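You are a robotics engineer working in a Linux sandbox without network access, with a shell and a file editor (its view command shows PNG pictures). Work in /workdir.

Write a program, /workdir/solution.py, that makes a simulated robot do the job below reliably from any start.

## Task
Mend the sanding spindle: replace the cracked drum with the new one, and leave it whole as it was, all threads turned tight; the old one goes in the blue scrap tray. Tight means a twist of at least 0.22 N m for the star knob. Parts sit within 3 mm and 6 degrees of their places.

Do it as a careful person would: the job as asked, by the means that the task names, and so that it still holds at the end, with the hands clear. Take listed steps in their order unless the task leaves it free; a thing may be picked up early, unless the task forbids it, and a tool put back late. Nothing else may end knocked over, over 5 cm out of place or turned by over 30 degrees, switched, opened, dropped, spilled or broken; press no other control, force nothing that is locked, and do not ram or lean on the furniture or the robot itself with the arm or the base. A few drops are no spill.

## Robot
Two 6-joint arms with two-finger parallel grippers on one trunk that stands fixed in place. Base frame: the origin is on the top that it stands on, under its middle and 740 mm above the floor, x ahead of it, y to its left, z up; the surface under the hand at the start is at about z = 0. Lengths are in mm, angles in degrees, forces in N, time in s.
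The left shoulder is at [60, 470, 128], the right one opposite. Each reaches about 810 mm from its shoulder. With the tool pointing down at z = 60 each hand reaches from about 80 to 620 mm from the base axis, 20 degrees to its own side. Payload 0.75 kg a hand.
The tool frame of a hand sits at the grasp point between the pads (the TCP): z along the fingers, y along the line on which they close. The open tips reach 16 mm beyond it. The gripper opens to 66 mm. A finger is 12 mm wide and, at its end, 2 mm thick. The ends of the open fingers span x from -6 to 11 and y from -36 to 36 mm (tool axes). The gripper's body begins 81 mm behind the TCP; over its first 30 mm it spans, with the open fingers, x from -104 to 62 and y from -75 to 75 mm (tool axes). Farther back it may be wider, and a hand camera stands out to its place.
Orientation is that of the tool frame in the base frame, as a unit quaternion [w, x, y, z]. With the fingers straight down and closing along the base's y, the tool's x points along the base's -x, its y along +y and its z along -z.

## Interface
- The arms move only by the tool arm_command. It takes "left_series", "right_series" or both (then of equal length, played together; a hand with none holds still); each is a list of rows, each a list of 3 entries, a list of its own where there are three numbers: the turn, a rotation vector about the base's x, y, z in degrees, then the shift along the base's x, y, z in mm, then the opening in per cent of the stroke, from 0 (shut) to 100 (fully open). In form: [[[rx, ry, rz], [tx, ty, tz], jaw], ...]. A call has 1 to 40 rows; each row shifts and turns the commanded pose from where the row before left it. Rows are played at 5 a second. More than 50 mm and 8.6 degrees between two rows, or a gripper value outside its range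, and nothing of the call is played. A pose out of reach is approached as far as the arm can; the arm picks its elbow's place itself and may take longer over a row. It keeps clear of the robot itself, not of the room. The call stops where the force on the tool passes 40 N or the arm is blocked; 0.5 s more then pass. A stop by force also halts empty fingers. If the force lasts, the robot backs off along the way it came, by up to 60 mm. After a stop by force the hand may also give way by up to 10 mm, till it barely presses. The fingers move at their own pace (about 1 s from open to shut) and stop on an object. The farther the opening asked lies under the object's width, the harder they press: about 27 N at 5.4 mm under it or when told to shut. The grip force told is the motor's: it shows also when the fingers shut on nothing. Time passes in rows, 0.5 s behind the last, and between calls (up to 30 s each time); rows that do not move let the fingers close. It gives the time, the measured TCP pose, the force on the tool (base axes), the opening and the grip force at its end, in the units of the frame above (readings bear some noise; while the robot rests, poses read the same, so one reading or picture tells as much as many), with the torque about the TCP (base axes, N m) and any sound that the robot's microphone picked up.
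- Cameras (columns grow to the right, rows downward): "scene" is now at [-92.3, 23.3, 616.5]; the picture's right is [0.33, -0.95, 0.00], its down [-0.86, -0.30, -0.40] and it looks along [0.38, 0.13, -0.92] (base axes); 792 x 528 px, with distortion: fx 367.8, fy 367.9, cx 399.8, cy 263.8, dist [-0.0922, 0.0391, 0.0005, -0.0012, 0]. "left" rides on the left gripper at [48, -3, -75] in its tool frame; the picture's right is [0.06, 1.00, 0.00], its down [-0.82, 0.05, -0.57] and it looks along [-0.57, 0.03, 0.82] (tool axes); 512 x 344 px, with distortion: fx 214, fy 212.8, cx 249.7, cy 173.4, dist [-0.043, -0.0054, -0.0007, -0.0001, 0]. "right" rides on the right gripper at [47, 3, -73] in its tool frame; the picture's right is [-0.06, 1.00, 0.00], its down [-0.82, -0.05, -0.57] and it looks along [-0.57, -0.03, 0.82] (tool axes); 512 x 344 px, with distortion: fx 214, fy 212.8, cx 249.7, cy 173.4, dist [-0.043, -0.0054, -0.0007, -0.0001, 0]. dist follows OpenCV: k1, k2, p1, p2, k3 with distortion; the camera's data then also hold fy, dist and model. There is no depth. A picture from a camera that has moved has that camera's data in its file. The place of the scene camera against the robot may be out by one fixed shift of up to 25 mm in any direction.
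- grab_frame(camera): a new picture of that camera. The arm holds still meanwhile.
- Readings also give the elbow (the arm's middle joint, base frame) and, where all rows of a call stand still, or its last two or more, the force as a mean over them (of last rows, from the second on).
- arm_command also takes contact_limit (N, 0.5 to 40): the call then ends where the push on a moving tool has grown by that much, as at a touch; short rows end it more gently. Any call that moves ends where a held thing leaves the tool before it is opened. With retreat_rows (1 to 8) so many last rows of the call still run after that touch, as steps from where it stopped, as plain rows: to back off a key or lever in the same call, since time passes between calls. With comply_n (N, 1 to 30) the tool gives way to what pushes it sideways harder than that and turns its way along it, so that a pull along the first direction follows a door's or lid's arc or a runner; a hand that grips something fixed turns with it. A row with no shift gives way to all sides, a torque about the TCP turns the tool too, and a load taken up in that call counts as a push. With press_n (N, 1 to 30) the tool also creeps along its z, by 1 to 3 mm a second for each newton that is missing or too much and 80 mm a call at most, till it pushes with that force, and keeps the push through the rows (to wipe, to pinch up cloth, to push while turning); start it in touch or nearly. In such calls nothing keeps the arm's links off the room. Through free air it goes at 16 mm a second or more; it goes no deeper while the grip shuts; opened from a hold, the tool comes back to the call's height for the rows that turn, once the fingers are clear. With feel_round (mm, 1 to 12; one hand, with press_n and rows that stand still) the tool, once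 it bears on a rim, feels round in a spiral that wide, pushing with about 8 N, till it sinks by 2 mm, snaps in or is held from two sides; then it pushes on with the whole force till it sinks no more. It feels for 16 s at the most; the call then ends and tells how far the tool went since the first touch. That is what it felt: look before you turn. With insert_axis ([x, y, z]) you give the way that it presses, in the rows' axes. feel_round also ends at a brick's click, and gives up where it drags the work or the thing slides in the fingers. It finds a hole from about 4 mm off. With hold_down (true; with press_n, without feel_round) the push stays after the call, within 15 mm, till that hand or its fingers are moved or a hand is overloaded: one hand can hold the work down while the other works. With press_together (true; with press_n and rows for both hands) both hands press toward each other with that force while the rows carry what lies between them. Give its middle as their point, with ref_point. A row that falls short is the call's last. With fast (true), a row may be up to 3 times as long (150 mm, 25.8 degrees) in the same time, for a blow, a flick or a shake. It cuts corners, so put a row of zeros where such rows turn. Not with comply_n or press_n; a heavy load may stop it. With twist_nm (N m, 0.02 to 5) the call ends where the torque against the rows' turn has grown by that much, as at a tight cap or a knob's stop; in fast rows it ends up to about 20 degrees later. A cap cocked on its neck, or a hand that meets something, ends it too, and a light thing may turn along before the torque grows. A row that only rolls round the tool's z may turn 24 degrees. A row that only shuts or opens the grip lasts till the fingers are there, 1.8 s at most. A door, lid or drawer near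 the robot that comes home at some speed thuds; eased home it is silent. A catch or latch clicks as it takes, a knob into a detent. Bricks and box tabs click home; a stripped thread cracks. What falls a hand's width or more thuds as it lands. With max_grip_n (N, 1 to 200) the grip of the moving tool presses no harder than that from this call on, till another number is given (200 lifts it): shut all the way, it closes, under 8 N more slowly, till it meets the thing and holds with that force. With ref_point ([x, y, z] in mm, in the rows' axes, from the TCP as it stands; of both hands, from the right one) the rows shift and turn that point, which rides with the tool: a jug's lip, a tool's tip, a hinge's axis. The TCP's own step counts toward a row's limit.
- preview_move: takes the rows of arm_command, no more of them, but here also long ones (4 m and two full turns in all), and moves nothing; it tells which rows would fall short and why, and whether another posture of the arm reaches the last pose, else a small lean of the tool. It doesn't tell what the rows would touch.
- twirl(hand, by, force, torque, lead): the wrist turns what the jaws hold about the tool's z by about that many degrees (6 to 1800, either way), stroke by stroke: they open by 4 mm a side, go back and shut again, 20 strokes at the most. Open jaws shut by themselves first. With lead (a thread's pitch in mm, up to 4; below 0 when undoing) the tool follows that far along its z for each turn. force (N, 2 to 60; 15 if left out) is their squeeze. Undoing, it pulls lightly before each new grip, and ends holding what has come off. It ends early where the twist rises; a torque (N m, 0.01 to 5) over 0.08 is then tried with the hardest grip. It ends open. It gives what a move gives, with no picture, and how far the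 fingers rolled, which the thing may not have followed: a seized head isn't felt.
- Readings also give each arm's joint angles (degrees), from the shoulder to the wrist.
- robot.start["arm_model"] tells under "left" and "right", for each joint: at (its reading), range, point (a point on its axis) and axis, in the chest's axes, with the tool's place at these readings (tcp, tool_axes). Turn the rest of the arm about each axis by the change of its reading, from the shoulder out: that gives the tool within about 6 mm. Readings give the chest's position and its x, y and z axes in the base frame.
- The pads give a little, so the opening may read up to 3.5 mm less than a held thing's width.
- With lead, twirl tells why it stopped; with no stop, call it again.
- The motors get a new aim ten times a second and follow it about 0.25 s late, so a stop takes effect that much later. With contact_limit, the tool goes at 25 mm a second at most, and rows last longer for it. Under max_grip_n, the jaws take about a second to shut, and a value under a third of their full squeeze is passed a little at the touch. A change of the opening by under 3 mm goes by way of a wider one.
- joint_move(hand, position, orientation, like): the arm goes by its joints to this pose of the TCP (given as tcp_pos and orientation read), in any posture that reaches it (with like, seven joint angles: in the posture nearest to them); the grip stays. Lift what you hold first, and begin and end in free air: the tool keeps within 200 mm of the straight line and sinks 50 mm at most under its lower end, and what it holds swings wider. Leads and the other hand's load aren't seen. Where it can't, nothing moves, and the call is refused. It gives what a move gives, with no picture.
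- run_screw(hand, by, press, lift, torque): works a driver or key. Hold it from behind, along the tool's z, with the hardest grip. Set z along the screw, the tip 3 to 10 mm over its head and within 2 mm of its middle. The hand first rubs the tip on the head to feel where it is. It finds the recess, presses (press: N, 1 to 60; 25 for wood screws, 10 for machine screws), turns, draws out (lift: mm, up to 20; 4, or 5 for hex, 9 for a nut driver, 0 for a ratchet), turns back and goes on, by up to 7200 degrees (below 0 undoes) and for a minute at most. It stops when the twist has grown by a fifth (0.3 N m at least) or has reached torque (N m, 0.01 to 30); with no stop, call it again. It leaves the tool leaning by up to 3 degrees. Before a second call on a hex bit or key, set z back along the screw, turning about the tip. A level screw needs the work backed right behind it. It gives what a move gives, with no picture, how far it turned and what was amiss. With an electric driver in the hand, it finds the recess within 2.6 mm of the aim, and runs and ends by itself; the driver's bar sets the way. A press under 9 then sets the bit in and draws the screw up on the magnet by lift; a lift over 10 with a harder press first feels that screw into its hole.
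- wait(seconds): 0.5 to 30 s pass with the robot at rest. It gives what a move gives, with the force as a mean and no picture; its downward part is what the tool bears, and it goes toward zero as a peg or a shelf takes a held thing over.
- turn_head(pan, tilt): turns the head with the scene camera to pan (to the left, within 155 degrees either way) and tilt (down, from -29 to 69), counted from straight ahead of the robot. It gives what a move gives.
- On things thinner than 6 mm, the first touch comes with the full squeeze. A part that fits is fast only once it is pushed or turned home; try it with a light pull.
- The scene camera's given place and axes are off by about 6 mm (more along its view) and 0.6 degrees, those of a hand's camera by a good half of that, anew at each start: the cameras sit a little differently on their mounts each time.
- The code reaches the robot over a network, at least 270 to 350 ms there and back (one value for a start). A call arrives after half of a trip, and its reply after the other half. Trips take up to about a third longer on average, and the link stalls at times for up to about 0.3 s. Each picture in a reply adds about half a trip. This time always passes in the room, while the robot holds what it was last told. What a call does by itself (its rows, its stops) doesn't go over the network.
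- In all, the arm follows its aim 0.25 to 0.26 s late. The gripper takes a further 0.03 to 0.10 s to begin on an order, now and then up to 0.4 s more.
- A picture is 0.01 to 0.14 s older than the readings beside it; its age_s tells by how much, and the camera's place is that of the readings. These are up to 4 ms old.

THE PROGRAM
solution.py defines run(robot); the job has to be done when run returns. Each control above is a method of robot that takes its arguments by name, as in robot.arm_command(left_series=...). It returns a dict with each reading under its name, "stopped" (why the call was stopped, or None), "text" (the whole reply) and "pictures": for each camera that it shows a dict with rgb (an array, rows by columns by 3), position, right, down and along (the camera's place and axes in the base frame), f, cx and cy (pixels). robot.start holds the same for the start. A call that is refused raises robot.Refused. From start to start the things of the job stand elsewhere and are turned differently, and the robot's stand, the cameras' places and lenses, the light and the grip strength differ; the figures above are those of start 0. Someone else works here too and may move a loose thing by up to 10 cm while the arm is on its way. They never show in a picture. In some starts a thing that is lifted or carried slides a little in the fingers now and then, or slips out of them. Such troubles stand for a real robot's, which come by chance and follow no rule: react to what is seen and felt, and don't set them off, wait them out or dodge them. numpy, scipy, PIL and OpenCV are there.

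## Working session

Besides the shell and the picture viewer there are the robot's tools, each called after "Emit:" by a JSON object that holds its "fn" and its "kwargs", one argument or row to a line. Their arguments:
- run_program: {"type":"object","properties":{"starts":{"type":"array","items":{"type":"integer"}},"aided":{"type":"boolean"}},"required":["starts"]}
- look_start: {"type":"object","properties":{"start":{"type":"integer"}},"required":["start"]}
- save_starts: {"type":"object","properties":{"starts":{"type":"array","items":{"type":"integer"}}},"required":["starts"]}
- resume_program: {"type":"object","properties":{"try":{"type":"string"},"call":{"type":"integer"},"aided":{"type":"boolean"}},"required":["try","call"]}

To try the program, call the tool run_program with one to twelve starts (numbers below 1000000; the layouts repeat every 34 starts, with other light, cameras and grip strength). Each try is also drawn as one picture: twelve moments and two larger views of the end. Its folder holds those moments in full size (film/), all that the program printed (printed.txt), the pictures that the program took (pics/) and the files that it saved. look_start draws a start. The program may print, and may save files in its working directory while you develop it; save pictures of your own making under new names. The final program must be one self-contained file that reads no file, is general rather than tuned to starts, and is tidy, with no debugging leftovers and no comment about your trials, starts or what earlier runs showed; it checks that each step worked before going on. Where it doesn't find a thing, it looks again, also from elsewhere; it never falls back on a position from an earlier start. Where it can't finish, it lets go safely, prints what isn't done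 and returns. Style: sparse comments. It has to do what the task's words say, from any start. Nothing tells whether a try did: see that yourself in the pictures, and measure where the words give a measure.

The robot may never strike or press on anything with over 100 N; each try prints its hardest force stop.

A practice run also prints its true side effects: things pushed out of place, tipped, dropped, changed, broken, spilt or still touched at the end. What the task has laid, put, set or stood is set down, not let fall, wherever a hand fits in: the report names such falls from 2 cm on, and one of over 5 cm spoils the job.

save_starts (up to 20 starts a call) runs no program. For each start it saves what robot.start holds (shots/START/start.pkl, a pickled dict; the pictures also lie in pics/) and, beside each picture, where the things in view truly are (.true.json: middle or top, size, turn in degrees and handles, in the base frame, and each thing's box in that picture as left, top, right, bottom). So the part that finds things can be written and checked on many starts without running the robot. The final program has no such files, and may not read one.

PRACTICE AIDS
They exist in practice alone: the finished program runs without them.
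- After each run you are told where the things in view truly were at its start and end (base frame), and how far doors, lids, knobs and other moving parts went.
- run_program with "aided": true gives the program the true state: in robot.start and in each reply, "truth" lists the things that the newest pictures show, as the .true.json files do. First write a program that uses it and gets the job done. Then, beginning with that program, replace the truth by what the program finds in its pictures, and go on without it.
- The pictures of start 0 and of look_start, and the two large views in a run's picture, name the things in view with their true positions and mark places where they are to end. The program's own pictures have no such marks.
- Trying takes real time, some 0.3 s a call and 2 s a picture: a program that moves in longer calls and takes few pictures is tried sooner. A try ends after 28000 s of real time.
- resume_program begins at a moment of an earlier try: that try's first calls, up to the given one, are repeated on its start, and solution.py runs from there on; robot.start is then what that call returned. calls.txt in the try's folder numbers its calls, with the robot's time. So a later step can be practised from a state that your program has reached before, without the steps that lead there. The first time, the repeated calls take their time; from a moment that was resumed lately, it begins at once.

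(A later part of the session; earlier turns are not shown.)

View /workdir/runs/009_start12/film.png

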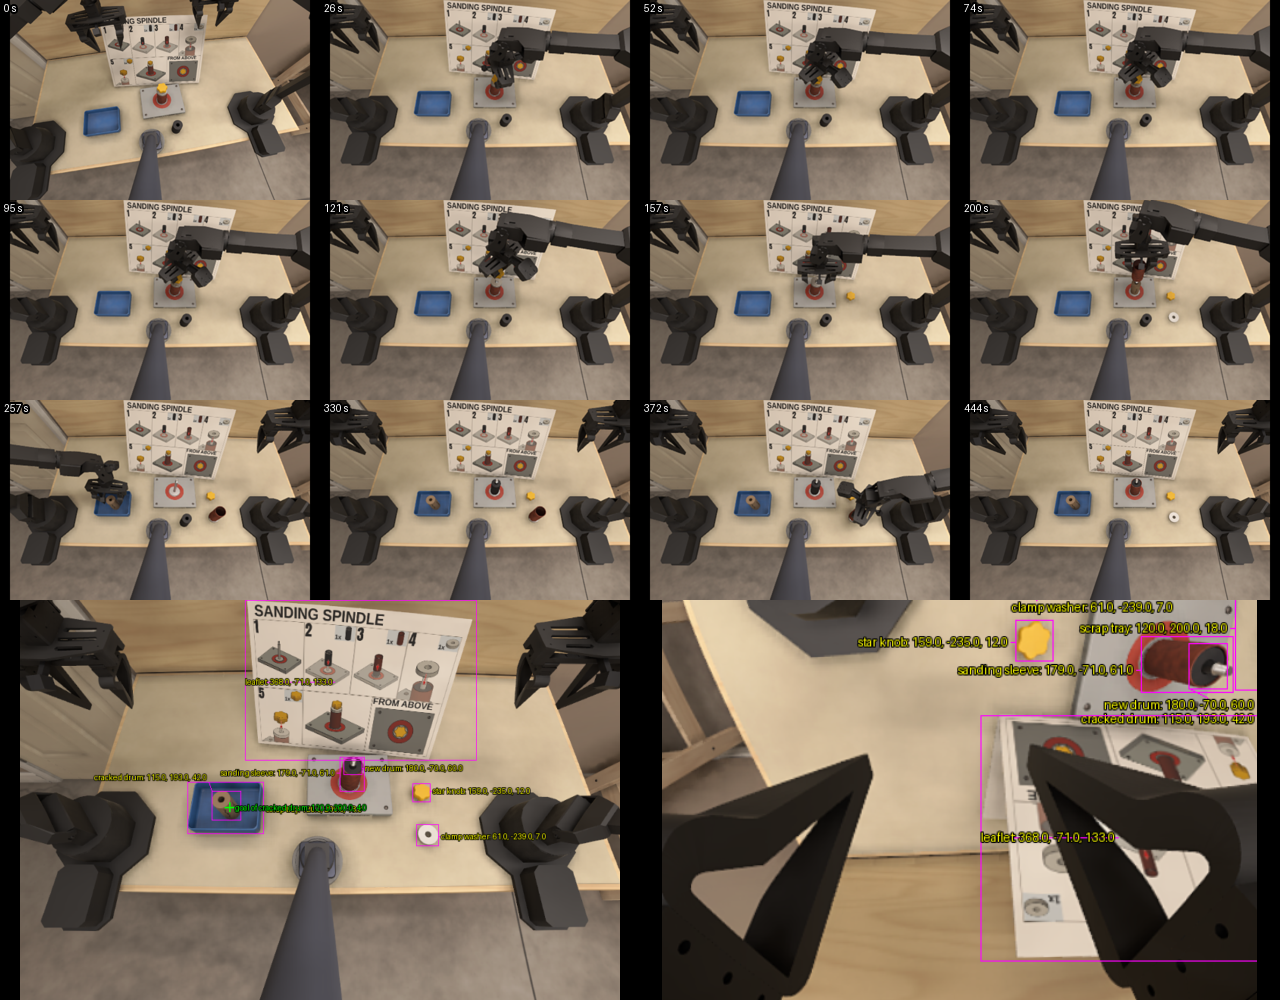

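```bash
cd /workdir && cut -c1-230 runs/009_start12/trace.txt | sed -n 141,215p
```

```text
128 can_pass<choose<pick every row is in reach
129 move<travel<pick t268 r [-139.0  -41.1  173.3   -0.4   -0.3  -59.9] F[-0.6  1.7  4.6] M[-2.2  0.8  0.2] w65.5  
130 look<fix<_fix2<pick  fix [-1.3 -0.2  1.5  4.4  6.0 -1.0]
        locate new drum [ 41.2 -98.6  -1.0] [0.0 0.0 1.0] 1.00 1.00
        locate star knob [ 159.2 -224.8   -1.1] [ 0.0 -0.0  1.0] 0.83 0.94
        locate clamp washer [ 128.4 -129.1   12.6] [-0.0 -0.0  1.0] 0.58 0.46
        locate sanding sleeve [  64.5 -229.7    9.0] [-0.0  0.0  1.0] 1.00 0.93
131 move<travel<pick t274 r [-139.1  -41.5  104.3   -1.0   -0.3  -60.0] F[-0.1  3.2 -0.8] M[ 0.1  0.6 -0.4] w65.5  
132 look<fix<_fix2<pick  fix [-1.4 -0.3  1.5  4.7  5.6 -1.5]
        locate new drum [ 41.4 -98.7  -1.6] [0.0 0.0 1.0] 1.00 1.00
        locate star knob [ 162.4 -229.2   -4.4] [ 0.0 -0.0  1.0] 0.92 0.88
        locate clamp washer [ 118.3 -133.8   18.3] [ 0.0 -0.0  1.0] 0.57 0.50
        locate sanding sleeve [  64.4 -229.1   10.6] [-0.0 -0.0  1.0] 0.99 0.90
133 move<pick t279 r [-137.1  -40.5  107.5   -0.3   -0.1  -60.0] F[-0.3  5.0 -1.5] M[ 1.2 -1.0  0.4] w65.5  
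134 shift<reach_height<pick t281 r [-137.0  -38.8   61.7    0.6   -0.1  -60.0] F[0.0 0.8 4.9] M[-2.8 -0.3  0.5] w65.5  
135 shift<reach_height<pick t282 r [-137.3  -39.6   54.2    0.6   -0.1  -60.0] F[0.0 1.8 4.7] M[-2.5 -0.7  0.3] w65.5  
136 grip<close_on<pick t284 r [-137.5  -39.6   53.5    0.7    0.0  -60.0] F[0.6 1.8 8.2] M[-2.9  0.0 -0.2] w36.8  
137 shift<pick t286 r [-137.1  -44.1   80.8   -1.0   -0.1  -60.0] F[ 0.5  0.9 -8.0] M[2.7 0.6 0.2] w36.8  
138 look<pick |new dru 41,-112,66,2,-50 
        inspect new drum [-0.0  0.0  0.0  0.0 -0.0  0.0] 0.68
139 move<travel<present<put_on t295 r [  1.1   2.1 191.0  -0.9   2.5   0.2] F[-0.4  0.5 -0.4] M[-1.1 -0.2  0.1] w36.8  
140 look<fix<_fix2<present<put_on |new dru 176,-67,176,2,11  fix [-0.9  0.1  1.5  2.3  8.0 -0.7]
        inspect new drum [-0.0  0.0 -0.0  0.0  0.0  0.0] 0.65
        present [-5.5  3.7 -1.6] [-0.4  2.0  0.0]
141 move<present<put_on t300 r [  2.8   0.8 190.5  -0.3   0.7  -0.2] F[ 1.4  3.3 -2.4] M[0.2 0.6 0.1] w36.8  
142 look<fix<_fix2<present<put_on |new dru 181,-71,174,1,10  fix [-0.7  0.0  1.5  1.9  7.5 -0.7]
        inspect new drum [-0.0  0.0  0.0  0.0 -0.0  0.0] 0.68
        present [ 0.4 -0.2 -2.5] [-0.1 -0.0  0.0]
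143 shift<put_on t302 r [  2.3  -0.9 187.0  -0.4   0.7  -0.2] F[-0.8 -4.0 -4.4] M[ 1.5 -0.3 -0.1] w36.8 contact_limit=5 stopped in row 2 (right hand): TOUCH
144 shift<put_on t304 r [  2.6   0.4 186.9  -0.1   0.6  -0.2] F[2.3 8.2 2.1] M[-3.1  0.1  0.3] w36.8 seconds=0.8 
145 look<fix<_fix2<put_on |new dru 181,-71,171,0,10  fix [-0.7  0.1  1.3  2.3  7.4 -0.6]
        inspect new drum [-0.0  0.0 -0.0  0.0 -0.0  0.0] 0.65
        down True [  0.8  -0.4 110.0]
146 put_on t312 r [  2.5   0.7 133.1   1.6   0.1  -0.6] F[-0.7 -0.8  0.2] M[ 0.7 -0.1 -0.1] w36.8 press_n=8 feel_round=4 the right tool went since the first touch: [-0.2, -0.3, -29.9] stopped in row 3 (right hand): it sank and bea
147 put_on t314 r [  2.4   0.6 133.1   1.6   0.1  -0.6] F[ 0.2 -0.3 -0.7] M[ 0.2  0.5 -0.1] w36.8 seconds=0.8 
148 look<fix<_fix2<put_on |new dru 181,-70,117,2,10  fix [-0.8  0.3  1.3  3.1  7.1 -1.2]
        inspect new drum [ 0.0  0.0  0.0 -0.0  0.0 -0.0] 0.22
        inspect new drum [ 0.0  0.0  0.0 -0.0  0.0 -0.0] 0.22
149 shift<put_on t316 r [  3.2   0.1 131.1   1.5   0.3  -0.5] F[-2.8 -5.8 -5.7] M[ 3.8 -1.2  0.3] w36.8 contact_limit=7 stopped in row 3 (right hand): TOUCH
150 shift<put_on t318 r [  3.1   0.1 131.3   1.5   0.3  -0.5] F[-1.5 -5.3 -4.8] M[ 2.8 -1.9  0.3] w36.8 seconds=0.8 
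151 look<fix<_fix2<put_on |new dru 181,-70,116,2,11  fix [-0.8  0.4  1.3  3.2  7.1 -1.3]
        inspect new drum [-0.0  0.0  0.0 -0.0  0.0  0.0] 0.22
        inspect new drum [-0.0  0.0  0.0 -0.0  0.0  0.0] 0.22
        down True [ 1.6  1.0 54.0]
152 grip<release<put_on t320 r [  2.8  -0.4 131.4   1.4   0.5  -0.5] F[-1.9 -3.7 -2.3] M[ 2.2 -2.0 -0.2] w65.7  
153 shift<reach_height<put_on t322 r [  2.5  -0.2 146.4   0.3   0.9  -0.4] F[ 0.3 -0.2 -5.9] M[ 2.4 -1.3  0.1] w65.7  
154 look<fix<_fix2<put_on |new dru 180,-70,60,0,12  fix [-0.8  0.5  1.4  3.3  7.2 -1.0]
155 can_pass<choose<pick every row is in reach
156 move<travel<pick t326 r [-115.4 -163.8  177.3    0.0    0.9   59.8] F[0.5 3.5 3.8] M[-2.2  0.7  0.0] w65.7  
157 look<fix<_fix2<pick  fix [-0.5  0.3  1.5  0.8  5.2 -0.5]
        locate star knob [ 161.3 -224.7   -5.8] [ 0.0 -0.0  1.0] 0.84 0.62
158 move<travel<withdraw<search t330 r [  19.6 -268.2  293.2    0.8    0.4    0.1] F[-3.6 -3.5 -7.9] M[ 2.2 -2.1  0.5] w65.7  
159 scene<search<pick 
160 scene<search<pick 
        locate star knob [ 159.7 -225.4   -3.0] [-0.0 -0.0  1.0] 0.89 0.74
        locate sanding sleeve [  66.2 -230.8    3.8] [ 0.0 -0.0  1.0] 0.99 0.99
161 can_pass<choose<pick every row is in reach
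162 move<travel<pick t336 r [-112.8 -166.8  179.1    0.6    1.0   59.6] F[0.8 1.5 4.3] M[-2.8 -0.5  0.1] w65.7  
163 look<fix<_fix2<pick  fix [-0.4  0.2  1.5  0.2  5.0 -0.6]
        locate star knob [ 161.1 -225.1   -6.0] [ 0.0 -0.0  1.0] 0.89 0.74
164 move<travel<withdraw<search t341 r [  18.2 -268.2  293.9    0.6    0.5    0.2] F[-3.5 -3.1 -7.6] M[ 1.6 -2.6  0.2] w65.7  
165 scene<search<pick 
166 scene<search<pick 
        locate star knob [ 160.0 -225.7   -3.6] [-0.0 -0.0  1.0] 0.89 0.72
        locate sanding sleeve [  66.2 -230.8    3.7] [ 0.0 -0.0  1.0] 0.99 0.99
167 can_pass<choose<pick every row is in reach
168 move<travel<pick t347 r [-111.3 -166.4  178.8    0.6    0.9   59.7] F[-0.2  0.9  5.1] M[-2.3 -0.5 -0.1] w65.7  
169 look<fix<_fix2<pick  fix [-0.3  0.1  1.5  0.2  5.3 -1.7]
        locate star knob [ 161.2 -224.4   -6.8] [ 0.0 -0.0  1.0] 0.89 0.66
170 move<travel<withdraw<search t351 r [  17.1 -268.0  294.5    0.7    0.3    0.3] F[-4.3 -3.8 -6.1] M[ 2.3 -1.5  0.0] w65.7  
171 scene<search<pick 
172 scene<search<pick 
        locate star knob [ 159.7 -225.4   -3.0] [-0.0 -0.0  1.0] 0.89 0.74
        locate sanding sleeve [  66.2 -230.8    3.7] [ 0.0 -0.0  1.0] 0.99 0.99
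173 can_pass<choose<pick every row is in reach
```

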